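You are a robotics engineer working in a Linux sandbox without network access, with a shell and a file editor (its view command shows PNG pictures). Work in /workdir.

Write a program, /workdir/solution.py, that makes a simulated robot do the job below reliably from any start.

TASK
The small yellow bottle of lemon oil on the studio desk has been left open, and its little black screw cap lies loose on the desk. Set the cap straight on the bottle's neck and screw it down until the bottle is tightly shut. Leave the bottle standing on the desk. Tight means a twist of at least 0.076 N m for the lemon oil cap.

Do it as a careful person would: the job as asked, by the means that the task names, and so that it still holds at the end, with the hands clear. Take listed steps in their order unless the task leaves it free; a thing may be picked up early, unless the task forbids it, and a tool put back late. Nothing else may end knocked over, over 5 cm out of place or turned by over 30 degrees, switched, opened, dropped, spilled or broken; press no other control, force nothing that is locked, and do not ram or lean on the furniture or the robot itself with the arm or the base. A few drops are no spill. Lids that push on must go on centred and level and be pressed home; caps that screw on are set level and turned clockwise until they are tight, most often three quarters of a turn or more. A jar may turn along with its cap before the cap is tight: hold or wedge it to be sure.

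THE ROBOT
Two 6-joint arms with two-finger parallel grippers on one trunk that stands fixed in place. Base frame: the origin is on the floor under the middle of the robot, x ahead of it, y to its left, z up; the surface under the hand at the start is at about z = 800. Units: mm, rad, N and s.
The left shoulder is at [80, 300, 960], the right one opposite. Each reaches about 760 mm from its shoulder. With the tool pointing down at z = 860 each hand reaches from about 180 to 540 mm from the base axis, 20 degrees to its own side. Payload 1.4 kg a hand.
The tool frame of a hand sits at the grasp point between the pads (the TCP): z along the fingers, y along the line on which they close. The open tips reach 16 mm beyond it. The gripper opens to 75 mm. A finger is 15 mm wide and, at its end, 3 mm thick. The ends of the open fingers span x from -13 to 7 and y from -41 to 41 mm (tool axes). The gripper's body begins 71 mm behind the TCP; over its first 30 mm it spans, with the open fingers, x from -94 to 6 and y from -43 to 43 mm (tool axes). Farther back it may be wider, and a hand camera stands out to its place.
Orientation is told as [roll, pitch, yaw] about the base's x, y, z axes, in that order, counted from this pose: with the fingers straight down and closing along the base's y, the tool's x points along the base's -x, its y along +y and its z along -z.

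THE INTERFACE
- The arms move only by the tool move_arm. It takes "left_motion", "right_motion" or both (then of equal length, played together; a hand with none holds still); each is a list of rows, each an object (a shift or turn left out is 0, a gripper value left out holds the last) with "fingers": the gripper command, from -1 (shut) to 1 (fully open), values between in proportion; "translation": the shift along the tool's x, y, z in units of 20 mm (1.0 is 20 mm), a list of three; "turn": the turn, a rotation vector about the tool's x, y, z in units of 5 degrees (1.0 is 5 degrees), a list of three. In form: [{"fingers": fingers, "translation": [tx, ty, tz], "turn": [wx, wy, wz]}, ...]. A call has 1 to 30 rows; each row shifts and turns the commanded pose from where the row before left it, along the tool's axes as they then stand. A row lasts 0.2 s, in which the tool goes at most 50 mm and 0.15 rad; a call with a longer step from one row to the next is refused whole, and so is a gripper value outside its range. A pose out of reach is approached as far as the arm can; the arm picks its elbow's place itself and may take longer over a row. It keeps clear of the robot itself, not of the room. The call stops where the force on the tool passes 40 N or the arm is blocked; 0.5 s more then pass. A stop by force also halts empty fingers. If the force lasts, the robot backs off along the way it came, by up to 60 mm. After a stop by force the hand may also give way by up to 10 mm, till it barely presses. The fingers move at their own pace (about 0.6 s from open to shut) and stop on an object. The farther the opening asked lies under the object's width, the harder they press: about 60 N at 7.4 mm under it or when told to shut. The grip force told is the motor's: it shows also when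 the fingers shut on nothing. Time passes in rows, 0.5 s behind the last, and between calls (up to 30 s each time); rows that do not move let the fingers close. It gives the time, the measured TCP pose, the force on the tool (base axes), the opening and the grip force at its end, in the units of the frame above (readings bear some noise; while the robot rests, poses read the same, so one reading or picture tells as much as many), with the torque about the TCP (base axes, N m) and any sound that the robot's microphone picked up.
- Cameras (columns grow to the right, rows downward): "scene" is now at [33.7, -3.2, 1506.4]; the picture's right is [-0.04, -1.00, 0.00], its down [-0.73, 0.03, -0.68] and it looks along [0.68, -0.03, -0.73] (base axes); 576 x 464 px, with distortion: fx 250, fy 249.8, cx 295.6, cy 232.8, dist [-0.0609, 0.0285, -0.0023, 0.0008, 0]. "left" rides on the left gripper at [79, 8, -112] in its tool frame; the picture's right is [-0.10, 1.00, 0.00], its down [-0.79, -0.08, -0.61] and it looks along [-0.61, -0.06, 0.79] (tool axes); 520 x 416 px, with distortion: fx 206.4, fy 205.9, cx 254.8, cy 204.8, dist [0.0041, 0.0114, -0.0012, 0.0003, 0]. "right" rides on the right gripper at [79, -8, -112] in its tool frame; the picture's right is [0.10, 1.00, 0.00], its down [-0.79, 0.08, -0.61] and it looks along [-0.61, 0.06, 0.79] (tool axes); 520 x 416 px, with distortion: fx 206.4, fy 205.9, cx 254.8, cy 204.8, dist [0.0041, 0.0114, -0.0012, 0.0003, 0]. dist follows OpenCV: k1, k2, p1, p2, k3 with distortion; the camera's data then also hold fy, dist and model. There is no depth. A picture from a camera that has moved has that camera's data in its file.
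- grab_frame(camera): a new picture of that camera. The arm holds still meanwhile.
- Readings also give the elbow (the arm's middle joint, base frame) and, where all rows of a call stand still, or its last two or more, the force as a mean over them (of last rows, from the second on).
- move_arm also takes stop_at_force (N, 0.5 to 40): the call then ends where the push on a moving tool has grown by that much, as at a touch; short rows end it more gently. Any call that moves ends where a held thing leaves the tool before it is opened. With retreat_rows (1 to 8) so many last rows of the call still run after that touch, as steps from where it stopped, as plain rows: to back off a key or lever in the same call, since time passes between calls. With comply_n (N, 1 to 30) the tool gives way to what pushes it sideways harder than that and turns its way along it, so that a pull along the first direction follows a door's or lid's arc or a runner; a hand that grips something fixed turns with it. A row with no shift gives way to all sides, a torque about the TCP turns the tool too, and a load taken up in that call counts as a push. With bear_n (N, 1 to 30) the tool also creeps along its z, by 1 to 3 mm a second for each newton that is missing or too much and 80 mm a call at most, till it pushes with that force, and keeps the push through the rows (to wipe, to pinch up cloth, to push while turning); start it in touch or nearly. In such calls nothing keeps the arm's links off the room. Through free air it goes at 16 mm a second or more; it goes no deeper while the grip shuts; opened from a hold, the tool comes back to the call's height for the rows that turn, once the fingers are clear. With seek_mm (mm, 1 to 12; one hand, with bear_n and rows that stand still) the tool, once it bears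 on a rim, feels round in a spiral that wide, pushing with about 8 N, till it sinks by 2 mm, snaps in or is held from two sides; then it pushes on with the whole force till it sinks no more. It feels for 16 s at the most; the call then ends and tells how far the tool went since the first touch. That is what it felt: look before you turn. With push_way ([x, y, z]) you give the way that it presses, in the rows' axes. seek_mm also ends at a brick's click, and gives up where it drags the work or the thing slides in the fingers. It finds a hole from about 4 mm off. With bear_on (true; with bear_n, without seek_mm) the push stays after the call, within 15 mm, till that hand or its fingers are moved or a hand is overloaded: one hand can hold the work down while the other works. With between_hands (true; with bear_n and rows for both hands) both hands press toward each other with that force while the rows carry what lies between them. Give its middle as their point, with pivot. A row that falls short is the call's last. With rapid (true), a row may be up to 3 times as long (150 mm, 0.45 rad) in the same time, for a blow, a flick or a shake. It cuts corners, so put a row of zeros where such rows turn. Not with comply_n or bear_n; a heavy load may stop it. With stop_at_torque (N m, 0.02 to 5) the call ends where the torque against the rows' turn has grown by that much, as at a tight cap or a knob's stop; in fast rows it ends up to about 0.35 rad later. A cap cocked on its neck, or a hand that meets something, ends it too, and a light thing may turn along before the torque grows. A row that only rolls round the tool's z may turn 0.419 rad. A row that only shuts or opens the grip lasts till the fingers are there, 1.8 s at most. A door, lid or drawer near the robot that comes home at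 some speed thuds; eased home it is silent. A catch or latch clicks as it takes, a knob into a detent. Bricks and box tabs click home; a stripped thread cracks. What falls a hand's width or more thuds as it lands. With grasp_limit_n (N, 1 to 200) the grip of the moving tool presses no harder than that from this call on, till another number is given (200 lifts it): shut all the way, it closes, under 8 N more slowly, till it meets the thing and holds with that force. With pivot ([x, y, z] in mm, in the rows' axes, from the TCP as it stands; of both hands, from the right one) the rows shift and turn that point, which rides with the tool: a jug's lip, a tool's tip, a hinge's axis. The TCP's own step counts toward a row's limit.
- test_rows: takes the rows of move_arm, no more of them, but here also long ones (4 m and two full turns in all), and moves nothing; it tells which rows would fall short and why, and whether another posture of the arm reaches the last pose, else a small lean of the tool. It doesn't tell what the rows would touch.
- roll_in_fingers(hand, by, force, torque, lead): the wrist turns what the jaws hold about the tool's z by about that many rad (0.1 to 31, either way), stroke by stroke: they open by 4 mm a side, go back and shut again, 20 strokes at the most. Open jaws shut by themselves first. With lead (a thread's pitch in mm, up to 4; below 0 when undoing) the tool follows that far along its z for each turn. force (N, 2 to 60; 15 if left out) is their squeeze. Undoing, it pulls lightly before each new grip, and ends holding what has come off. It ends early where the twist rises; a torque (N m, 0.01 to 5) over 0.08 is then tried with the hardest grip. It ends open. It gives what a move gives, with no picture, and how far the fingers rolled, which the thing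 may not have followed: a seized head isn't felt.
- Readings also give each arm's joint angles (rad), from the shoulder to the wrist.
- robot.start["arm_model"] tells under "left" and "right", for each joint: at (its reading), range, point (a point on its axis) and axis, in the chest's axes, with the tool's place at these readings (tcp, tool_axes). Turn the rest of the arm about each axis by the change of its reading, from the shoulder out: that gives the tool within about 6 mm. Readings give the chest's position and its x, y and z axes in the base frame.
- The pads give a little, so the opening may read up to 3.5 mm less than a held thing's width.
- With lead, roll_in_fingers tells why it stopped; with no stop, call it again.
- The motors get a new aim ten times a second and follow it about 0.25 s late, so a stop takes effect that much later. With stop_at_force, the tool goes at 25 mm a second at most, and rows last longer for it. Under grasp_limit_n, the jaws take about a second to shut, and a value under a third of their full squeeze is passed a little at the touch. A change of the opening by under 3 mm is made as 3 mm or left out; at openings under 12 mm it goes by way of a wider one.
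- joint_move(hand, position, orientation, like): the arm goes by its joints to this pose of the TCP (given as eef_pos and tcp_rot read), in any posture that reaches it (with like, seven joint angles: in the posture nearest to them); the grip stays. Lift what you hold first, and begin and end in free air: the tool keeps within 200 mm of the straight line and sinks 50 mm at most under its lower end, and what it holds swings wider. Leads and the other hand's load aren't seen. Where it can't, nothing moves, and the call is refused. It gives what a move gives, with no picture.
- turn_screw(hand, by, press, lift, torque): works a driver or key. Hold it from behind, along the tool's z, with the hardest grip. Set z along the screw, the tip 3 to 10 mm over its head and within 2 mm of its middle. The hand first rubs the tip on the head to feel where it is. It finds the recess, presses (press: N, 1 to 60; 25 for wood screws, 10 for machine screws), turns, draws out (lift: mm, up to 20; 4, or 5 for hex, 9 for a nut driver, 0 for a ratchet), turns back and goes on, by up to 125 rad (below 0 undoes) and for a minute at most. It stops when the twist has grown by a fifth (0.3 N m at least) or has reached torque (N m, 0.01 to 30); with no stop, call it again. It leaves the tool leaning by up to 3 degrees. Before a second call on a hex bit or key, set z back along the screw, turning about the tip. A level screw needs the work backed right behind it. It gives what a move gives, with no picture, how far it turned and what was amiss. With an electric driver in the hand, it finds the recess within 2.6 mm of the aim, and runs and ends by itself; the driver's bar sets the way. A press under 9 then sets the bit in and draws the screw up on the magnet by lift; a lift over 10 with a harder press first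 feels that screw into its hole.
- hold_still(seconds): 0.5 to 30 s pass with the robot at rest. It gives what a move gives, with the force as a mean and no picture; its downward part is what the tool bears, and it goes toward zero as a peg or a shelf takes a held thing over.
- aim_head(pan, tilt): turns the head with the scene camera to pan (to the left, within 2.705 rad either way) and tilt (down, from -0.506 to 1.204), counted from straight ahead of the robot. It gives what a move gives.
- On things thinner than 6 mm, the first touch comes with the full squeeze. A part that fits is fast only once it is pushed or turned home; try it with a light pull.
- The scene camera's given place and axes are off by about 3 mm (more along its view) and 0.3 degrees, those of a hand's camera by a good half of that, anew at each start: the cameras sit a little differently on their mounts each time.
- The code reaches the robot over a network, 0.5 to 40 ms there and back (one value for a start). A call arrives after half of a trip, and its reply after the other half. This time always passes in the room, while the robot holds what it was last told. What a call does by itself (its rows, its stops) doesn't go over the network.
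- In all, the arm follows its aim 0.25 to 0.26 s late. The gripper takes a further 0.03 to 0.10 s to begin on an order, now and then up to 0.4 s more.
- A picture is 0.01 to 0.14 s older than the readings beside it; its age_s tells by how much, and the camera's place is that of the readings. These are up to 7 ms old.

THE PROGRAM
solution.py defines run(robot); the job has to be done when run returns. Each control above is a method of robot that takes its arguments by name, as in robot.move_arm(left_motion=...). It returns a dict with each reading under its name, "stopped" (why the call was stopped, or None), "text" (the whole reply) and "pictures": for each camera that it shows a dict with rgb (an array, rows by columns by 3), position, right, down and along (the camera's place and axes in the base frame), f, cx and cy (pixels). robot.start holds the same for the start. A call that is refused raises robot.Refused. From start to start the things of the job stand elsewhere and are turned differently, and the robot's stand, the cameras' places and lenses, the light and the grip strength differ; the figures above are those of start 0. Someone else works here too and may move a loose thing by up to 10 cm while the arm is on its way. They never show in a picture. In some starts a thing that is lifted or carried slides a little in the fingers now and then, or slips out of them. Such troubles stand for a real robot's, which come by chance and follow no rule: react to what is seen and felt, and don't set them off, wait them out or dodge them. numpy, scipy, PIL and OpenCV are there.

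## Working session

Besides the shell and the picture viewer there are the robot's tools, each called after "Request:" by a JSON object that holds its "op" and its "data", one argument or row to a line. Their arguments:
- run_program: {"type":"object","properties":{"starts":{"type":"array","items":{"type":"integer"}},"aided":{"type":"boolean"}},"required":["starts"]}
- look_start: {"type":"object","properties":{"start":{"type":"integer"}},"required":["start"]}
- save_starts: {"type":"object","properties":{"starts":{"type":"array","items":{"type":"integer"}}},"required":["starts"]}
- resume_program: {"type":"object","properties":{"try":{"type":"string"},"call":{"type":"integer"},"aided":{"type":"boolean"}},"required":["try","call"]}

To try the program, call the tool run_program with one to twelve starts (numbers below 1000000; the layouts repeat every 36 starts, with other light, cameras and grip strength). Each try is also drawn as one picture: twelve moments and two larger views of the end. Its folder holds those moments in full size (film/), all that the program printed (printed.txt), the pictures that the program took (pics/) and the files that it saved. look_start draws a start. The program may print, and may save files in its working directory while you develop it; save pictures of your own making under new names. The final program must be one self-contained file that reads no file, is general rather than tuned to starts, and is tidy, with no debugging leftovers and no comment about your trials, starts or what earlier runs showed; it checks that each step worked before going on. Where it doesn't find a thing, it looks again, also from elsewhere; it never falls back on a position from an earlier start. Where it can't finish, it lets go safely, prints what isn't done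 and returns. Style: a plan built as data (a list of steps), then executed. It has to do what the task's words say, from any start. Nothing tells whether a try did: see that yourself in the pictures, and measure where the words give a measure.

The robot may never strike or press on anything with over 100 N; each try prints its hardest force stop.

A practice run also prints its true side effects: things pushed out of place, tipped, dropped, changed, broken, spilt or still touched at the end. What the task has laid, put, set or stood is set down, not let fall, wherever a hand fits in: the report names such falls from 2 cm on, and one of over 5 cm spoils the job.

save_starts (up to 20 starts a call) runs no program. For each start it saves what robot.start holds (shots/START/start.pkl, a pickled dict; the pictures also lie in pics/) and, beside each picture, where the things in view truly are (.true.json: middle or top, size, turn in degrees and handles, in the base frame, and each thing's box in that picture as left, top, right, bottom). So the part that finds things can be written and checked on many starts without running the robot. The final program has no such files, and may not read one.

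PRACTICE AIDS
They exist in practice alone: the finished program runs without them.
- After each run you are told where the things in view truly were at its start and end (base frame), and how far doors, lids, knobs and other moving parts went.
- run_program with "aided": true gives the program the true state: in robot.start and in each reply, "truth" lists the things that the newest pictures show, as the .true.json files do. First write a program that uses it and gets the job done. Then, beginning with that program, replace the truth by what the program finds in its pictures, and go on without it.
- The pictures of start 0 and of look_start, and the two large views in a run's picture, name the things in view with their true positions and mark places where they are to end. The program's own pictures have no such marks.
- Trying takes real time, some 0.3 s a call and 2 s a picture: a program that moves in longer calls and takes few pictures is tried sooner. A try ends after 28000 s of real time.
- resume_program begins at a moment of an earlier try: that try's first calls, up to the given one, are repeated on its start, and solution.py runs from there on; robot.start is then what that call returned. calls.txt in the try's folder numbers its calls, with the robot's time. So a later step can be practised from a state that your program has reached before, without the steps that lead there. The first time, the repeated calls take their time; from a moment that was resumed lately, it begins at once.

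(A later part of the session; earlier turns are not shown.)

Request:
{"op": "run_program", "data": {
  "starts": [36,1,2,3,6,8,9,10,11,48],
  "aided": true
}}

```text
start 36: the program ran to its end; ended at 459 s after 544 calls; force stops 0; side effects: none; picture: runs/031_start36/film.png
truly, at the start (base frame, mm): lemon oil bottle middle [445.0, -210.0, 852.0], turned 68.0 degrees; headphones middle [521.0, 245.0, 842.0], turned -70.0 degrees; headphone lead middle [495.0, 423.0, 808.0]; microphone boom middle [515.0, -455.0, 1027.0], turned to -0.0 degrees (shut -5.0, open 45.0); left arrow key middle [367.0, -152.0, 678.0], slid to -0.0 (shut 0.0, open 2.0); left control key middle [367.0, 136.0, 678.0], slid to -0.0 (shut 0.0, open 2.0); left alt key middle [367.0, 107.0, 678.0], slid to -0.0 (shut 0.0, open 2.0); right control key middle [367.0, -96.0, 678.0], slid to -0.0 (shut 0.0, open 2.0); gate pedal middle [700.0, -295.0, 820.0], turned -95.0 degrees; right alt key middle [367.0, -66.0, 678.0], slid to -0.0 (shut 0.0, open 2.0); chorus pedal footswitch middle [696.0, -217.0, 847.0], slid to -0.0 (shut 0.0, open 4.0); lemon oil cap middle [530.0, -10.0, 811.0], turned -90.0 degrees; monitor controller mono switch middle [732.0, 255.0, 868.0], turned to -0.0 degrees (shut 0.0, open 38.0); computer keyboard middle [409.0, -30.0, 667.0], turned -90.0 degrees; monitor controller source dial middle [735.0, 370.0, 867.0], turned to 0.0 degrees (shut 0.0, open 150.0); chorus pedal middle [730.0, -215.0, 820.0], turned -86.0 degrees
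truly, at the end (base frame, mm): lemon oil bottle middle [453.0, -208.0, 852.0], turned -35.0 degrees; lemon oil cap middle [453.0, -208.0, 897.0], turned -63.0 degrees; headphones middle [521.0, 245.0, 842.0], turned -70.0 degrees; right arrow key middle [367.0, -191.0, 678.0], slid to -0.0 (shut 0.0, open 2.0); down arrow key middle [367.0, -172.0, 678.0], slid to -0.0 (shut 0.0, open 2.0); left arrow key middle [367.0, -152.0, 678.0], slid to -0.0 (shut 0.0, open 2.0); up arrow key middle [387.0, -172.0, 678.0], slid to -0.0 (shut 0.0, open 2.0); headphone lead middle [495.0, 423.0, 808.0]; left control key middle [367.0, 136.0, 678.0], slid to -0.0 (shut 0.0, open 2.0); right control key middle [367.0, -96.0, 678.0], slid to -0.0 (shut 0.0, open 2.0); right shift key middle [391.0, -106.0, 678.0], slid to -0.0 (shut 0.0, open 2.0); left shift key middle [391.0, 135.0, 678.0], slid to -0.0 (shut 0.0, open 2.0); microphone boom middle [515.0, -455.0, 1027.0], turned to -0.0 degrees (shut -5.0, open 45.0); left alt key middle [367.0, 107.0, 678.0], slid to -0.0 (shut 0.0, open 2.0); z key middle [391.0, 110.0, 678.0], slid to -0.0 (shut 0.0, open 2.0); right alt key middle [367.0, -66.0, 678.0], slid to -0.0 (shut 0.0, open 2.0)
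truly, parts that move: microphone boom turns from -5 (shut) to 45 (open) degrees: -0 at the start, -0 to -0 on the way, -0 at the end; left arrow key slides from 0 (shut) to 2 (open) mm: -0 at the start, -0 to -0 on the way, -0 at the end; left control key slides from 0 (shut) to 2 (open) mm: -0 at the start, -0 to -0 on the way, -0 at the end; left alt key slides from 0 (shut) to 2 (open) mm: -0 at the start, -0 to -0 on the way, -0 at the end; right control key slides from 0 (shut) to 2 (open) mm: -0 at the start, -0 to -0 on the way, -0 at the end; right alt key slides from 0 (shut) to 2 (open) mm: -0 at the start, -0 to -0 on the way, -0 at the end; chorus pedal footswitch slides from 0 (shut) to 4 (open) mm: -0 at the start, -0 to -0 on the way, -0 at the end; monitor controller mono switch turns from 0 (shut) to 38 (open) degrees: -0 at the start, -0 to -0 on the way, -0 at the end
The bottle is tightly shut and stands on the desk.

start 1: the program ran to its end; ended at 407 s after 490 calls; force stops 0; side effects: none; picture: runs/031_start1/film.png
truly, at the start (base frame, mm): lemon oil bottle middle [545.0, -114.0, 852.0], turned 71.0 degrees; headphones middle [471.0, 245.0, 842.0], turned -70.0 degrees; headphone lead middle [445.0, 423.0, 808.0]; microphone boom middle [465.0, -455.0, 1027.0], turned to -0.0 degrees (shut -5.0, open 45.0); gate pedal footswitch middle [616.0, -292.0, 847.0], slid to -0.0 (shut 0.0, open 4.0); right arrow key middle [317.0, -191.0, 678.0], slid to -0.0 (shut 0.0, open 2.0); down arrow key middle [317.0, -172.0, 678.0], slid to -0.0 (shut 0.0, open 2.0); gate pedal middle [650.0, -295.0, 820.0], turned -95.0 degrees; chorus pedal footswitch middle [646.0, -217.0, 847.0], slid to -0.0 (shut 0.0, open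 4.0); left control key middle [317.0, 136.0, 678.0], slid to -0.0 (shut 0.0, open 2.0); left arrow key middle [317.0, -152.0, 678.0], slid to -0.0 (shut 0.0, open 2.0); left alt key middle [317.0, 107.0, 678.0], slid to -0.0 (shut 0.0, open 2.0); gate pedal depth knob middle [683.0, -313.0, 848.0], turned to 108.0 degrees (shut 0.0, open 270.0); gate pedal level knob middle [685.0, -283.0, 848.0], turned to 108.0 degrees (shut 0.0, open 270.0); function key middle [317.0, 82.0, 678.0], slid to -0.0 (shut 0.0, open 2.0); chorus pedal middle [680.0, -215.0, 820.0], turned -86.0 degrees
truly, at the end (base frame, mm): lemon oil bottle middle [537.0, -115.0, 852.0], turned -31.0 degrees; headphones middle [471.0, 245.0, 842.0], turned -70.0 degrees; headphone lead middle [445.0, 423.0, 808.0]; right arrow key middle [317.0, -191.0, 678.0], slid to -0.0 (shut 0.0, open 2.0); down arrow key middle [317.0, -172.0, 678.0], slid to -0.0 (shut 0.0, open 2.0); left arrow key middle [317.0, -152.0, 678.0], slid to -0.0 (shut 0.0, open 2.0); microphone boom middle [465.0, -455.0, 1028.0], turned to 0.2 degrees (shut -5.0, open 45.0); lemon oil cap middle [537.0, -115.0, 897.0], turned -60.0 degrees; left control key middle [317.0, 136.0, 678.0], slid to -0.0 (shut 0.0, open 2.0); right control key middle [317.0, -96.0, 678.0], slid to -0.0 (shut 0.0, open 2.0); left alt key middle [317.0, 107.0, 678.0], slid to -0.0 (shut 0.0, open 2.0); right alt key middle [317.0, -66.0, 678.0], slid to -0.0 (shut 0.0, open 2.0); function key middle [317.0, 82.0, 678.0], slid to -0.0 (shut 0.0, open 2.0); gate pedal footswitch middle [616.0, -292.0, 847.0], slid to -0.0 (shut 0.0, open 4.0); computer keyboard middle [359.0, -30.0, 667.0], turned -90.0 degrees; space bar middle [317.0, 10.0, 678.0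], slid to -0.0 (shut 0.0, open 2.0)
truly, parts that move: microphone boom turns from -5 (shut) to 45 (open) degrees: -0 at the start, -0 to 0.2 on the way, 0.2 at the end; gate pedal footswitch slides from 0 (shut) to 4 (open) mm: -0 at the start, -0 to -0 on the way, -0 at the end; right arrow key slides from 0 (shut) to 2 (open) mm: -0 at the start, -0 to -0 on the way, -0 at the end; down arrow key slides from 0 (shut) to 2 (open) mm: -0 at the start, -0 to -0 on the way, -0 at the end; chorus pedal footswitch slides from 0 (shut) to 4 (open) mm: -0 at the start, -0 to -0 on the way, -0 at the end; left control key slides from 0 (shut) to 2 (open) mm: -0 at the start, -0 to -0 on the way, -0 at the end; left arrow key slides from 0 (shut) to 2 (open) mm: -0 at the start, -0 to -0 on the way, -0 at the end; left alt key slides from 0 (shut) to 2 (open) mm: -0 at the start, -0 to -0 on the way, -0 at the end
The bottle is tightly shut and stands on the desk.

start 2: the program ran to its end; ended at 419 s after 498 calls; force stops 0; side effects: none; picture: runs/031_start2/film.png
truly, at the start (base frame, mm): lemon oil bottle middle [358.0, -119.0, 852.0], turned 60.0 degrees; headphones middle [421.0, 295.0, 842.0], turned -70.0 degrees; headphone lead middle [395.0, 473.0, 808.0]; chorus pedal footswitch middle [596.0, -167.0, 847.0], slid to -0.0 (shut 0.0, open 4.0); gate pedal middle [600.0, -245.0, 820.0], turned -95.0 degrees; microphone boom middle [415.0, -405.0, 1027.0], turned to -0.0 degrees (shut -5.0, open 45.0); left control key middle [267.0, 186.0, 678.0], slid to -0.0 (shut 0.0, open 2.0); gate pedal level knob middle [635.0, -233.0, 848.0], turned to 108.0 degrees (shut 0.0, open 270.0); gate pedal depth knob middle [633.0, -263.0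, 848.0], turned to 108.0 degrees (shut 0.0, open 270.0); right arrow key middle [267.0, -141.0, 678.0], slid to -0.0 (shut 0.0, open 2.0); chorus pedal middle [630.0, -165.0, 820.0], turned -86.0 degrees; left alt key middle [267.0, 157.0, 678.0], slid to -0.0 (shut 0.0, open 2.0); down arrow key middle [267.0, -122.0, 678.0], slid to -0.0 (shut 0.0, open 2.0); left arrow key middle [267.0, -102.0, 678.0], slid to -0.0 (shut 0.0, open 2.0); preamp power switch middle [632.0, -340.0, 911.0], turned to 38.0 degrees (shut 0.0, open 38.0); function key middle [267.0, 132.0, 678.0], slid to -0.0 (shut 0.0, open 2.0)
truly, at the end (base frame, mm): lemon oil bottle middle [362.0, -121.0, 852.0], turned -40.0 degrees; headphones middle [421.0, 295.0, 842.0], turned -70.0 degrees; lemon oil cap middle [362.0, -121.0, 897.0], turned -48.0 degrees; microphone boom middle [415.0, -405.0, 1027.0], turned to -0.0 degrees (shut -5.0, open 45.0); headphone lead middle [395.0, 473.0, 808.0]; right arrow key middle [267.0, -141.0, 678.0], slid to -0.0 (shut 0.0, open 2.0); left control key middle [267.0, 186.0, 678.0], slid to -0.0 (shut 0.0, open 2.0); down arrow key middle [267.0, -122.0, 678.0], slid to -0.0 (shut 0.0, open 2.0); left alt key middle [267.0, 157.0, 678.0], slid to -0.0 (shut 0.0, open 2.0); left arrow key middle [267.0, -102.0, 678.0], slid to -0.0 (shut 0.0, open 2.0); gate pedal footswitch middle [566.0, -242.0, 847.0], slid to -0.0 (shut 0.0, open 4.0); function key middle [267.0, 132.0, 678.0], slid to -0.0 (shut 0.0, open 2.0); right control key middle [267.0, -46.0, 678.0], slid to -0.0 (shut 0.0, open 2.0); chorus pedal footswitch middle [596.0, -167.0, 847.0], slid to -0.0 (shut 0.0, open 4.0); gate pedal middle [600.0, -245.0, 820.0], turned -95.0 degrees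; space bar middle [267.0, 60.0, 678.0], slid to -0.0 (shut 0.0, open 2.0)
truly, parts that move: chorus pedal footswitch slides from 0 (shut) to 4 (open) mm: -0 at the start, -0 to -0 on the way, -0 at the end; microphone boom turns from -5 (shut) to 45 (open) degrees: -0 at the start, -0 to -0 on the way, -0 at the end; left control key slides from 0 (shut) to 2 (open) mm: -0 at the start, -0 to -0 on the way, -0 at the end; gate pedal level knob turns from 0 (shut) to 270 (open) degrees: 108 at the start, 108 to 108 on the way, 108 at the end; gate pedal depth knob turns from 0 (shut) to 270 (open) degrees: 108 at the start, 108 to 108 on the way, 108 at the end; right arrow key slides from 0 (shut) to 2 (open) mm: -0 at the start, -0 to -0 on the way, -0 at the end; left alt key slides from 0 (shut) to 2 (open) mm: -0 at the start, -0 to -0 on the way, -0 at the end; down arrow key slides from 0 (shut) to 2 (open) mm: -0 at the start, -0 to -0 on the way, -0 at the end
The bottle is tightly shut and stands on the desk.

start 3: the program ran to its end; ended at 486 s after 612 calls; force stops 0; side effects: none; picture: runs/031_start3/film.png
truly, at the start (base frame, mm): lemon oil bottle middle [553.0, -2.0, 852.0], turned 56.0 degrees; headphones middle [421.0, 295.0, 842.0], turned -70.0 degrees; headphone lead middle [395.0, 473.0, 808.0]; chorus pedal footswitch middle [596.0, -167.0, 847.0], slid to -0.0 (shut 0.0, open 4.0); gate pedal middle [600.0, -245.0, 820.0], turned -95.0 degrees; microphone boom middle [415.0, -405.0, 1027.0], turned to -0.0 degrees (shut -5.0, open 45.0); left control key middle [267.0, 186.0, 678.0], slid to -0.0 (shut 0.0, open 2.0); gate pedal level knob middle [635.0, -233.0, 848.0], turned to 108.0 degrees (shut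 0.0, open 270.0); gate pedal depth knob middle [633.0, -263.0, 848.0], turned to 108.0 degrees (shut 0.0, open 270.0); right arrow key middle [267.0, -141.0, 678.0], slid to -0.0 (shut 0.0, open 2.0); left alt key middle [267.0, 157.0, 678.0], slid to -0.0 (shut 0.0, open 2.0); chorus pedal middle [630.0, -165.0, 820.0], turned -86.0 degrees; down arrow key middle [267.0, -122.0, 678.0], slid to -0.0 (shut 0.0, open 2.0); left arrow key middle [267.0, -102.0, 678.0], slid to -0.0 (shut 0.0, open 2.0); preamp power switch middle [632.0, -340.0, 911.0], turned to 38.0 degrees (shut 0.0, open 38.0); pick box lid middle [620.0, -85.0, 849.0], turned -78.0 degrees
truly, at the end (base frame, mm): lemon oil bottle middle [549.0, -4.0, 852.0], turned -46.0 degrees; headphones middle [421.0, 295.0, 842.0], turned -70.0 degrees; microphone boom middle [415.0, -405.0, 1027.0], turned to -0.0 degrees (shut -5.0, open 45.0); headphone lead middle [395.0, 473.0, 808.0]; left control key middle [267.0, 186.0, 678.0], slid to -0.0 (shut 0.0, open 2.0); left alt key middle [267.0, 157.0, 678.0], slid to -0.0 (shut 0.0, open 2.0); right control key middle [267.0, -46.0, 678.0], slid to -0.0 (shut 0.0, open 2.0); space bar middle [267.0, 60.0, 678.0], slid to -0.0 (shut 0.0, open 2.0); chorus pedal footswitch middle [596.0, -167.0, 847.0], slid to -0.0 (shut 0.0, open 4.0); gate pedal middle [600.0, -245.0, 820.0], turned -95.0 degrees; monitor controller mono switch middle [632.0, 305.0, 868.0], turned to -0.0 degrees (shut 0.0, open 38.0); right alt key middle [267.0, -16.0, 678.0], slid to -0.0 (shut 0.0, open 2.0); monitor controller mute switch middle [632.0, 350.0, 868.0], turned to -0.0 degrees (shut 0.0, open 38.0); lemon oil cap middle [549.0, -4.0, 897.0], turned -65.0 degrees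; gate pedal depth knob middle [633.0, -263.0, 848.0], turned to 108.0 degrees (shut 0.0, open 270.0); gate pedal level knob middle [635.0, -233.0, 848.0], turned to 108.0 degrees (shut 0.0, open 270.0)
truly, parts that move: chorus pedal footswitch slides from 0 (shut) to 4 (open) mm: -0 at the start, -0 to -0 on the way, -0 at the end; microphone boom turns from -5 (shut) to 45 (open) degrees: -0 at the start, -0 to -0 on the way, -0 at the end; left control key slides from 0 (shut) to 2 (open) mm: -0 at the start, -0 to -0 on the way, -0 at the end; gate pedal level knob turns from 0 (shut) to 270 (open) degrees: 108 at the start, 108 to 108 on the way, 108 at the end; gate pedal depth knob turns from 0 (shut) to 270 (open) degrees: 108 at the start, 108 to 108 on the way, 108 at the end; right arrow key slides from 0 (shut) to 2 (open) mm: -0 at the start, -0 to -0 on the way, -0 at the end; left alt key slides from 0 (shut) to 2 (open) mm: -0 at the start, -0 to -0 on the way, -0 at the end; down arrow key slides from 0 (shut) to 2 (open) mm: -0 at the start, -0 to -0 on the way, -0 at the end
The bottle is tightly shut and stands on the desk.

start 6: the program ran to its end; ended at 405 s after 486 calls; force stops 0; side effects: none; picture: runs/031_start6/film.png
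truly, at the start (base frame, mm): lemon oil bottle middle [436.0, -10.0, 852.0], turned 73.0 degrees; headphones middle [521.0, 345.0, 842.0], turned -70.0 degrees; left control key middle [367.0, 236.0, 678.0], slid to -0.0 (shut 0.0, open 2.0); left alt key middle [367.0, 207.0, 678.0], slid to -0.0 (shut 0.0, open 2.0); microphone boom middle [515.0, -355.0, 1027.0], turned to -0.0 degrees (shut -5.0, open 45.0); headphone lead middle [495.0, 523.0, 808.0]; v key middle [391.0, 151.0, 678.0], slid to -0.0 (shut 0.0, open 2.0); lemon oil cap middle [530.0, 90.0, 811.0], turned -90.0 degrees; b key middle [391.0, 132.0, 678.0], slid to -0.0 (shut 0.0, open 2.0); n key middle [391.0, 112.0, 678.0], slid to -0.0 (shut 0.0, open 2.0); space bar middle [367.0, 110.0, 678.0], slid to -0.0 (shut 0.0, open 2.0); m key middle [391.0, 93.0, 678.0], slid to -0.0 (shut 0.0, open 2.0); right arrow key middle [367.0, -91.0, 678.0], slid to -0.0 (shut 0.0, open 2.0); computer mouse middle [440.0, -480.0, 679.0], turned -98.0 degrees; comma key middle [391.0, 73.0, 678.0], slid to -0.0 (shut 0.0, open 2.0); down arrow key middle [367.0, -72.0, 678.0], slid to -0.0 (shut 0.0, open 2.0)
truly, at the end (base frame, mm): lemon oil bottle middle [443.0, -18.0, 852.0], turned -35.0 degrees; headphones middle [521.0, 345.0, 842.0], turned -70.0 degrees; microphone boom middle [515.0, -355.0, 1027.0], turned to -0.0 degrees (shut -5.0, open 45.0); left control key middle [367.0, 236.0, 678.0], slid to -0.0 (shut 0.0, open 2.0); lemon oil cap middle [443.0, -18.0, 897.0], turned -63.0 degrees; left alt key middle [367.0, 207.0, 678.0], slid to -0.0 (shut 0.0, open 2.0); function key middle [367.0, 182.0, 678.0], slid to -0.0 (shut 0.0, open 2.0); space bar middle [367.0, 110.0, 678.0],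 slid to -0.0 (shut 0.0, open 2.0); right arrow key middle [367.0, -91.0, 678.0], slid to -0.0 (shut 0.0, open 2.0); down arrow key middle [367.0, -72.0, 678.0], slid to -0.0 (shut 0.0, open 2.0); up arrow key middle [387.0, -72.0, 678.0], slid to -0.0 (shut 0.0, open 2.0); left arrow key middle [367.0, -52.0, 678.0], slid to -0.0 (shut 0.0, open 2.0); right alt key middle [367.0, 34.0, 678.0], slid to -0.0 (shut 0.0, open 2.0); computer keyboard middle [409.0, 70.0, 667.0], turned -90.0 degrees; headphone lead middle [495.0, 523.0, 808.0]; right shift key middle [391.0, -6.0, 678.0], slid to -0.0 (shut 0.0, open 2.0)
truly, parts that move: left control key slides from 0 (shut) to 2 (open) mm: -0 at the start, -0 to -0 on the way, -0 at the end; left alt key slides from 0 (shut) to 2 (open) mm: -0 at the start, -0 to -0 on the way, -0 at the end; microphone boom turns from -5 (shut) to 45 (open) degrees: -0 at the start, -0 to -0 on the way, -0 at the end; v key slides from 0 (shut) to 2 (open) mm: -0 at the start, -0 to -0 on the way, -0 at the end; b key slides from 0 (shut) to 2 (open) mm: -0 at the start, -0 to -0 on the way, -0 at the end; n key slides from 0 (shut) to 2 (open) mm: -0 at the start, -0 to -0 on the way, -0 at the end; space bar slides from 0 (shut) to 2 (open) mm: -0 at the start, -0 to -0 on the way, -0 at the end; m key slides from 0 (shut) to 2 (open) mm: -0 at the start, -0 to -0 on the way, -0 at the end
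The bottle is tightly shut and stands on the desk.

start 8: the program ran to its end; ended at 417 s after 483 calls; force stops 0; side effects: none; picture: runs/031_start8/film.png
truly, at the start (base frame, mm): lemon oil bottle middle [407.0, 6.0, 852.0], turned 147.0 degrees; headphones middle [471.0, 295.0, 842.0], turned -70.0 degrees; left control key middle [317.0, 186.0, 678.0], slid to -0.0 (shut 0.0, open 2.0); headphone lead middle [445.0, 473.0, 808.0]; microphone boom middle [465.0, -405.0, 1027.0], turned to -0.0 degrees (shut -5.0, open 45.0); left alt key middle [317.0, 157.0, 678.0], slid to -0.0 (shut 0.0, open 2.0); right arrow key middle [317.0, -141.0, 678.0], slid to -0.0 (shut 0.0, open 2.0); function key middle [317.0, 132.0, 678.0], slid to -0.0 (shut 0.0, open 2.0); down arrow key middle [317.0, -122.0, 678.0], slid to -0.0 (shut 0.0, open 2.0); left arrow key middle [317.0, -102.0, 678.0], slid to -0.0 (shut 0.0, open 2.0); space bar middle [317.0, 60.0, 678.0], slid to -0.0 (shut 0.0, open 2.0); gate pedal footswitch middle [616.0, -242.0, 847.0], slid to -0.0 (shut 0.0, open 4.0); lemon oil cap middle [480.0, 40.0, 811.0], turned -90.0 degrees; right control key middle [317.0, -46.0, 678.0], slid to -0.0 (shut 0.0, open 2.0); right alt key middle [317.0, -16.0, 678.0], slid to -0.0 (shut 0.0, open 2.0); gate pedal middle [650.0, -245.0, 820.0], turned -95.0 degrees
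truly, at the end (base frame, mm): lemon oil bottle middle [413.0, 10.0, 852.0], turned 44.0 degrees; headphones middle [471.0, 295.0, 842.0], turned -70.0 degrees; microphone boom middle [465.0, -405.0, 1027.0], turned to -0.0 degrees (shut -5.0, open 45.0); lemon oil cap middle [413.0, 10.0, 897.0], turned -40.0 degrees; right arrow key middle [317.0, -141.0, 678.0], slid to -0.0 (shut 0.0, open 2.0); left control key middle [317.0, 186.0, 678.0], slid to -0.0 (shut 0.0, open 2.0); down arrow key middle [317.0, -122.0, 678.0], slid to -0.0 (shut 0.0, open 2.0); left alt key middle [317.0, 157.0, 678.0], slid to -0.0 (shut 0.0, open 2.0); headphone lead middle [445.0, 473.0, 808.0]; left arrow key middle [317.0, -102.0, 678.0], slid to -0.0 (shut 0.0, open 2.0); function key middle [317.0, 132.0, 678.0], slid to -0.0 (shut 0.0, open 2.0); right control key middle [317.0, -46.0, 678.0], slid to -0.0 (shut 0.0, open 2.0); space bar middle [317.0, 60.0, 678.0], slid to -0.0 (shut 0.0, open 2.0); gate pedal footswitch middle [616.0, -242.0, 847.0], slid to -0.0 (shut 0.0, open 4.0); right alt key middle [317.0, -16.0, 678.0], slid to -0.0 (shut 0.0, open 2.0); computer keyboard middle [359.0, 20.0, 667.0], turned -90.0 degrees
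truly, parts that move: left control key slides from 0 (shut) to 2 (open) mm: -0 at the start, -0 to -0 on the way, -0 at the end; microphone boom turns from -5 (shut) to 45 (open) degrees: -0 at the start, -0 to -0 on the way, -0 at the end; left alt key slides from 0 (shut) to 2 (open) mm: -0 at the start, -0 to -0 on the way, -0 at the end; right arrow key slides from 0 (shut) to 2 (open) mm: -0 at the start, -0 to -0 on the way, -0 at the end; function key slides from 0 (shut) to 2 (open) mm: -0 at the start, -0 to -0 on the way, -0 at the end; down arrow key slides from 0 (shut) to 2 (open) mm: -0 at the start, -0 to -0 on the way, -0 at the end; left arrow key slides from 0 (shut) to 2 (open) mm: -0 at the start, -0 to -0 on the way, -0 at the end; space bar slides from 0 (shut) to 2 (open) mm: -0 at the start, -0 to -0 on the way, -0 at the end
The bottle is tightly shut and stands on the desk.

start 9: the program ran to its end; ended at 418 s after 516 calls; force stops 0; side effects: none; picture: runs/031_start9/film.png
truly, at the start (base frame, mm): lemon oil bottle middle [442.0, -82.0, 852.0], turned -16.0 degrees; headphones middle [471.0, 345.0, 842.0], turned -70.0 degrees; left control key middle [317.0, 236.0, 678.0], slid to -0.0 (shut 0.0, open 2.0); microphone boom middle [465.0, -355.0, 1027.0], turned to -0.0 degrees (shut -5.0, open 45.0); left alt key middle [317.0, 207.0, 678.0], slid to -0.0 (shut 0.0, open 2.0); function key middle [317.0, 182.0, 678.0], slid to -0.0 (shut 0.0, open 2.0); headphone lead middle [445.0, 523.0, 808.0]; space bar middle [317.0, 110.0, 678.0], slid to -0.0 (shut 0.0, open 2.0); lemon oil cap middle [480.0, 90.0, 811.0], turned -90.0 degrees; right arrow key middle [317.0, -91.0, 678.0], slid to -0.0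 (shut 0.0, open 2.0); down arrow key middle [317.0, -72.0, 678.0], slid to -0.0 (shut 0.0, open 2.0); computer keyboard middle [359.0, 70.0, 667.0], turned -90.0 degrees; left arrow key middle [317.0, -52.0, 678.0], slid to -0.0 (shut 0.0, open 2.0); gate pedal footswitch middle [616.0, -192.0, 847.0], slid to -0.0 (shut 0.0, open 4.0); right alt key middle [317.0, 34.0, 678.0], slid to -0.0 (shut 0.0, open 2.0); microphone arm middle [345.0, -629.0, 965.0], turned to -20.0 degrees (shut -20.0, open 80.0)
truly, at the end (base frame, mm): lemon oil bottle middle [443.0, -87.0, 852.0], turned -118.0 degrees; headphones middle [471.0, 345.0, 842.0], turned -70.0 degrees; microphone boom middle [465.0, -355.0, 1027.0], turned to -0.0 degrees (shut -5.0, open 45.0); lemon oil cap middle [443.0, -87.0, 897.0], turned -55.0 degrees; left control key middle [317.0, 236.0, 678.0], slid to -0.0 (shut 0.0, open 2.0); left alt key middle [317.0, 207.0, 678.0], slid to -0.0 (shut 0.0, open 2.0); function key middle [317.0, 182.0, 678.0], slid to -0.0 (shut 0.0, open 2.0); right arrow key middle [317.0, -91.0, 678.0], slid to -0.0 (shut 0.0, open 2.0); space bar middle [317.0, 110.0, 678.0], slid to -0.0 (shut 0.0, open 2.0); down arrow key middle [317.0, -72.0, 678.0], slid to -0.0 (shut 0.0, open 2.0); left arrow key middle [317.0, -52.0, 678.0], slid to -0.0 (shut 0.0, open 2.0); headphone lead middle [445.0, 523.0, 808.0]; computer keyboard middle [359.0, 70.0, 667.0], turned -90.0 degrees; right alt key middle [317.0, 34.0, 678.0], slid to -0.0 (shut 0.0, open 2.0); right control key middle [317.0, 4.0, 678.0], slid to -0.0 (shut 0.0, open 2.0); microphone arm middle [345.0, -629.0, 965.0], turned to -20.0 degrees (shut -20.0, open 80.0)
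truly, parts that move: left control key slides from 0 (shut) to 2 (open) mm: -0 at the start, -0 to -0 on the way, -0 at the end; microphone boom turns from -5 (shut) to 45 (open) degrees: -0 at the start, -0 to -0 on the way, -0 at the end; left alt key slides from 0 (shut) to 2 (open) mm: -0 at the start, -0 to -0 on the way, -0 at the end; function key slides from 0 (shut) to 2 (open) mm: -0 at the start, -0 to -0 on the way, -0 at the end; space bar slides from 0 (shut) to 2 (open) mm: -0 at the start, -0 to -0 on the way, -0 at the end; right arrow key slides from 0 (shut) to 2 (open) mm: -0 at the start, -0 to -0 on the way, -0 at the end; down arrow key slides from 0 (shut) to 2 (open) mm: -0 at the start, -0 to -0 on the way, -0 at the end; left arrow key slides from 0 (shut) to 2 (open) mm: -0 at the start, -0 to -0 on the way, -0 at the end
The bottle is tightly shut and stands on the desk.

start 10: the program ran to its end; ended at 412 s after 484 calls; force stops 0; side effects: none; picture: runs/031_start10/film.png
truly, at the start (base frame, mm): lemon oil bottle middle [496.0, -151.0, 852.0], turned -27.0 degrees; headphones middle [471.0, 245.0, 842.0], turned -70.0 degrees; headphone lead middle [445.0, 423.0, 808.0]; microphone boom middle [465.0, -455.0, 1027.0], turned to -0.0 degrees (shut -5.0, open 45.0); right arrow key middle [317.0, -191.0, 678.0], slid to -0.0 (shut 0.0, open 2.0); down arrow key middle [317.0, -172.0, 678.0], slid to -0.0 (shut 0.0, open 2.0); gate pedal middle [650.0, -295.0, 820.0], turned -95.0 degrees; chorus pedal footswitch middle [646.0, -217.0, 847.0], slid to -0.0 (shut 0.0, open 4.0); left control key middle [317.0, 136.0, 678.0], slid to -0.0 (shut 0.0, open 2.0); left arrow key middle [317.0, -152.0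, 678.0], slid to -0.0 (shut 0.0, open 2.0); left alt key middle [317.0, 107.0, 678.0], slid to -0.0 (shut 0.0, open 2.0); gate pedal depth knob middle [683.0, -313.0, 848.0], turned to 108.0 degrees (shut 0.0, open 270.0); gate pedal level knob middle [685.0, -283.0, 848.0], turned to 108.0 degrees (shut 0.0, open 270.0); chorus pedal middle [680.0, -215.0, 820.0], turned -86.0 degrees; function key middle [317.0, 82.0, 678.0], slid to -0.0 (shut 0.0, open 2.0); right control key middle [317.0, -96.0, 678.0], slid to -0.0 (shut 0.0, open 2.0)
truly, at the end (base frame, mm): lemon oil bottle middle [496.0, -153.0, 852.0], turned -132.0 degrees; headphones middle [471.0, 245.0, 842.0], turned -70.0 degrees; lemon oil cap middle [496.0, -153.0, 897.0], turned -65.0 degrees; headphone lead middle [445.0, 423.0, 808.0]; right arrow key middle [317.0, -191.0, 678.0], slid to -0.0 (shut 0.0, open 2.0); down arrow key middle [317.0, -172.0, 678.0], slid to -0.0 (shut 0.0, open 2.0); left arrow key middle [317.0, -152.0, 678.0], slid to -0.0 (shut 0.0, open 2.0); microphone boom middle [465.0, -455.0, 1028.0], turned to 0.1 degrees (shut -5.0, open 45.0); left control key middle [317.0, 136.0, 678.0], slid to -0.0 (shut 0.0, open 2.0); right control key middle [317.0, -96.0, 678.0], slid to -0.0 (shut 0.0, open 2.0); left alt key middle [317.0, 107.0, 678.0], slid to -0.0 (shut 0.0, open 2.0); right alt key middle [317.0, -66.0, 678.0], slid to -0.0 (shut 0.0, open 2.0); function key middle [317.0, 82.0, 678.0], slid to -0.0 (shut 0.0, open 2.0); computer keyboard middle [359.0, -30.0, 667.0], turned -90.0 degrees; space bar middle [317.0, 10.0, 678.0], slid to -0.0 (shut 0.0, open 2.0); gate pedal middle [650.0, -295.0, 820.0], turned -95.0 degrees
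truly, parts that move: microphone boom turns from -5 (shut) to 45 (open) degrees: -0 at the start, -0 to 0.1 on the way, 0.1 at the end; right arrow key slides from 0 (shut) to 2 (open) mm: -0 at the start, -0 to -0 on the way, -0 at the end; down arrow key slides from 0 (shut) to 2 (open) mm: -0 at the start, -0 to -0 on the way, -0 at the end; chorus pedal footswitch slides from 0 (shut) to 4 (open) mm: -0 at the start, -0 to -0 on the way, -0 at the end; left control key slides from 0 (shut) to 2 (open) mm: -0 at the start, -0 to -0 on the way, -0 at the end; left arrow key slides from 0 (shut) to 2 (open) mm: -0 at the start, -0 to -0 on the way, -0 at the end; left alt key slides from 0 (shut) to 2 (open) mm: -0 at the start, -0 to -0 on the way, -0 at the end; gate pedal depth knob turns from 0 (shut) to 270 (open) degrees: 108 at the start, 108 to 108 on the way, 108 at the end
The bottle is tightly shut and stands on the desk.

start 11: the program ran to its end; ended at 442 s after 542 calls; force stops 0; side effects: none; picture: runs/031_start11/film.png
truly, at the start (base frame, mm): lemon oil bottle middle [587.0, -44.0, 852.0], turned -96.0 degrees; headphones middle [471.0, 295.0, 842.0], turned -70.0 degrees; headphone lead middle [445.0, 473.0, 808.0]; left control key middle [317.0, 186.0, 678.0], slid to -0.0 (shut 0.0, open 2.0); microphone boom middle [465.0, -405.0, 1027.0], turned to -0.0 degrees (shut -5.0, open 45.0); left alt key middle [317.0, 157.0, 678.0], slid to -0.0 (shut 0.0, open 2.0); right arrow key middle [317.0, -141.0, 678.0], slid to -0.0 (shut 0.0, open 2.0); function key middle [317.0, 132.0, 678.0], slid to -0.0 (shut 0.0, open 2.0); down arrow key middle [317.0, -122.0, 678.0], slid to -0.0 (shut 0.0, open 2.0);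 left arrow key middle [317.0, -102.0, 678.0], slid to -0.0 (shut 0.0, open 2.0); space bar middle [317.0, 60.0, 678.0], slid to -0.0 (shut 0.0, open 2.0); lemon oil cap middle [480.0, 40.0, 811.0], turned -90.0 degrees; right control key middle [317.0, -46.0, 678.0], slid to -0.0 (shut 0.0, open 2.0); right alt key middle [317.0, -16.0, 678.0], slid to -0.0 (shut 0.0, open 2.0); gate pedal middle [650.0, -245.0, 820.0], turned -95.0 degrees; computer keyboard middle [359.0, 20.0, 667.0], turned -90.0 degrees
truly, at the end (base frame, mm): lemon oil bottle middle [585.0, -39.0, 852.0], turned 160.0 degrees; headphones middle [471.0, 295.0, 842.0], turned -70.0 degrees; microphone boom middle [465.0, -405.0, 1027.0], turned to -0.0 degrees (shut -5.0, open 45.0); right arrow key middle [317.0, -141.0, 678.0], slid to -0.0 (shut 0.0, open 2.0); left control key middle [317.0, 186.0, 678.0], slid to -0.0 (shut 0.0, open 2.0); down arrow key middle [317.0, -122.0, 678.0], slid to -0.0 (shut 0.0, open 2.0); left alt key middle [317.0, 157.0, 678.0], slid to -0.0 (shut 0.0, open 2.0); headphone lead middle [445.0, 473.0, 808.0]; left arrow key middle [317.0, -102.0, 678.0], slid to -0.0 (shut 0.0, open 2.0); function key middle [317.0, 132.0, 678.0], slid to -0.0 (shut 0.0, open 2.0); right control key middle [317.0, -46.0, 678.0], slid to -0.0 (shut 0.0, open 2.0); space bar middle [317.0, 60.0, 678.0], slid to -0.0 (shut 0.0, open 2.0); right alt key middle [317.0, -16.0, 678.0], slid to -0.0 (shut 0.0, open 2.0); lemon oil cap middle [585.0, -39.0, 897.0], turned -58.0 degrees; computer keyboard middle [359.0, 20.0, 667.0], turned -90.0 degrees; gate pedal middle [650.0, -245.0, 820.0], turned -95.0 degrees
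truly, parts that move: left control key slides from 0 (shut) to 2 (open) mm: -0 at the start, -0 to -0 on the way, -0 at the end; microphone boom turns from -5 (shut) to 45 (open) degrees: -0 at the start, -0 to -0 on the way, -0 at the end; left alt key slides from 0 (shut) to 2 (open) mm: -0 at the start, -0 to -0 on the way, -0 at the end; right arrow key slides from 0 (shut) to 2 (open) mm: -0 at the start, -0 to -0 on the way, -0 at the end; function key slides from 0 (shut) to 2 (open) mm: -0 at the start, -0 to -0 on the way, -0 at the end; down arrow key slides from 0 (shut) to 2 (open) mm: -0 at the start, -0 to -0 on the way, -0 at the end; left arrow key slides from 0 (shut) to 2 (open) mm: -0 at the start, -0 to -0 on the way, -0 at the end; space bar slides from 0 (shut) to 2 (open) mm: -0 at the start, -0 to -0 on the way, -0 at the end
The bottle is tightly shut and stands on the desk.

start 48: the program ran to its end; ended at 537 s after 718 calls; force stops 0; side effects: none; picture: runs/031_start48/film.png
truly, at the start (base frame, mm): lemon oil bottle middle [530.0, -104.0, 852.0], turned -3.0 degrees; headphones middle [421.0, 345.0, 842.0], turned -70.0 degrees; microphone boom middle [415.0, -355.0, 1027.0], turned to -0.0 degrees (shut -5.0, open 45.0); left control key middle [267.0, 236.0, 678.0], slid to -0.0 (shut 0.0, open 2.0); left alt key middle [267.0, 207.0, 678.0], slid to -0.0 (shut 0.0, open 2.0); function key middle [267.0, 182.0, 678.0], slid to -0.0 (shut 0.0, open 2.0); headphone lead middle [395.0, 523.0, 808.0]; lemon oil cap middle [430.0, 90.0, 811.0], turned -90.0 degrees; right arrow key middle [267.0, -91.0, 678.0], slid to -0.0 (shut 0.0, open 2.0); down arrow key middle [267.0, -72.0, 678.0], slid to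 -0.0 (shut 0.0, open 2.0); gate pedal footswitch middle [566.0, -192.0, 847.0], slid to -0.0 (shut 0.0, open 4.0); space bar middle [267.0, 110.0, 678.0], slid to -0.0 (shut 0.0, open 2.0); left arrow key middle [267.0, -52.0, 678.0], slid to -0.0 (shut 0.0, open 2.0); gate pedal middle [600.0, -195.0, 820.0], turned -95.0 degrees; computer keyboard middle [309.0, 70.0, 667.0], turned -90.0 degrees; chorus pedal footswitch middle [596.0, -117.0, 847.0], slid to -0.0 (shut 0.0, open 4.0)
truly, at the end (base frame, mm): lemon oil bottle middle [544.0, -109.0, 852.0], turned -109.0 degrees; headphones middle [421.0, 345.0, 842.0], turned -70.0 degrees; microphone boom middle [415.0, -355.0, 1027.0], turned to -0.0 degrees (shut -5.0, open 45.0); left control key middle [267.0, 236.0, 678.0], slid to -0.0 (shut 0.0, open 2.0); left alt key middle [267.0, 207.0, 678.0], slid to -0.0 (shut 0.0, open 2.0); function key middle [267.0, 182.0, 678.0], slid to -0.0 (shut 0.0, open 2.0); lemon oil cap middle [544.0, -109.0, 897.0], turned -57.0 degrees; gate pedal footswitch middle [566.0, -192.0, 847.0], slid to -0.0 (shut 0.0, open 4.0); right arrow key middle [267.0, -91.0, 678.0], slid to -0.0 (shut 0.0, open 2.0); space bar middle [267.0, 110.0, 678.0], slid to -0.0 (shut 0.0, open 2.0); down arrow key middle [267.0, -72.0, 678.0], slid to -0.0 (shut 0.0, open 2.0); headphone lead middle [395.0, 523.0, 808.0]; left arrow key middle [267.0, -52.0, 678.0], slid to -0.0 (shut 0.0, open 2.0); computer keyboard middle [309.0, 70.0, 667.0], turned -90.0 degrees; gate pedal middle [600.0, -195.0, 820.0], turned -95.0 degrees; right alt key middle [267.0, 34.0, 678.0], slid to -0.0 (shut 0.0, open 2.0)
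truly, parts that move: microphone boom turns from -5 (shut) to 45 (open) degrees: -0 at the start, -0 to -0 on the way, -0 at the end; left control key slides from 0 (shut) to 2 (open) mm: -0 at the start, -0 to -0 on the way, -0 at the end; left alt key slides from 0 (shut) to 2 (open) mm: -0 at the start, -0 to -0 on the way, -0 at the end; function key slides from 0 (shut) to 2 (open) mm: -0 at the start, -0 to -0 on the way, -0 at the end; right arrow key slides from 0 (shut) to 2 (open) mm: -0 at the start, -0 to -0 on the way, -0 at the end; down arrow key slides from 0 (shut) to 2 (open) mm: -0 at the start, -0 to -0 on the way, -0 at the end; gate pedal footswitch slides from 0 (shut) to 4 (open) mm: -0 at the start, -0 to -0 on the way, -0 at the end; space bar slides from 0 (shut) to 2 (open) mm: -0 at the start, -0 to -0 on the way, -0 at the end
The bottle is tightly shut and stands on the desk.
```

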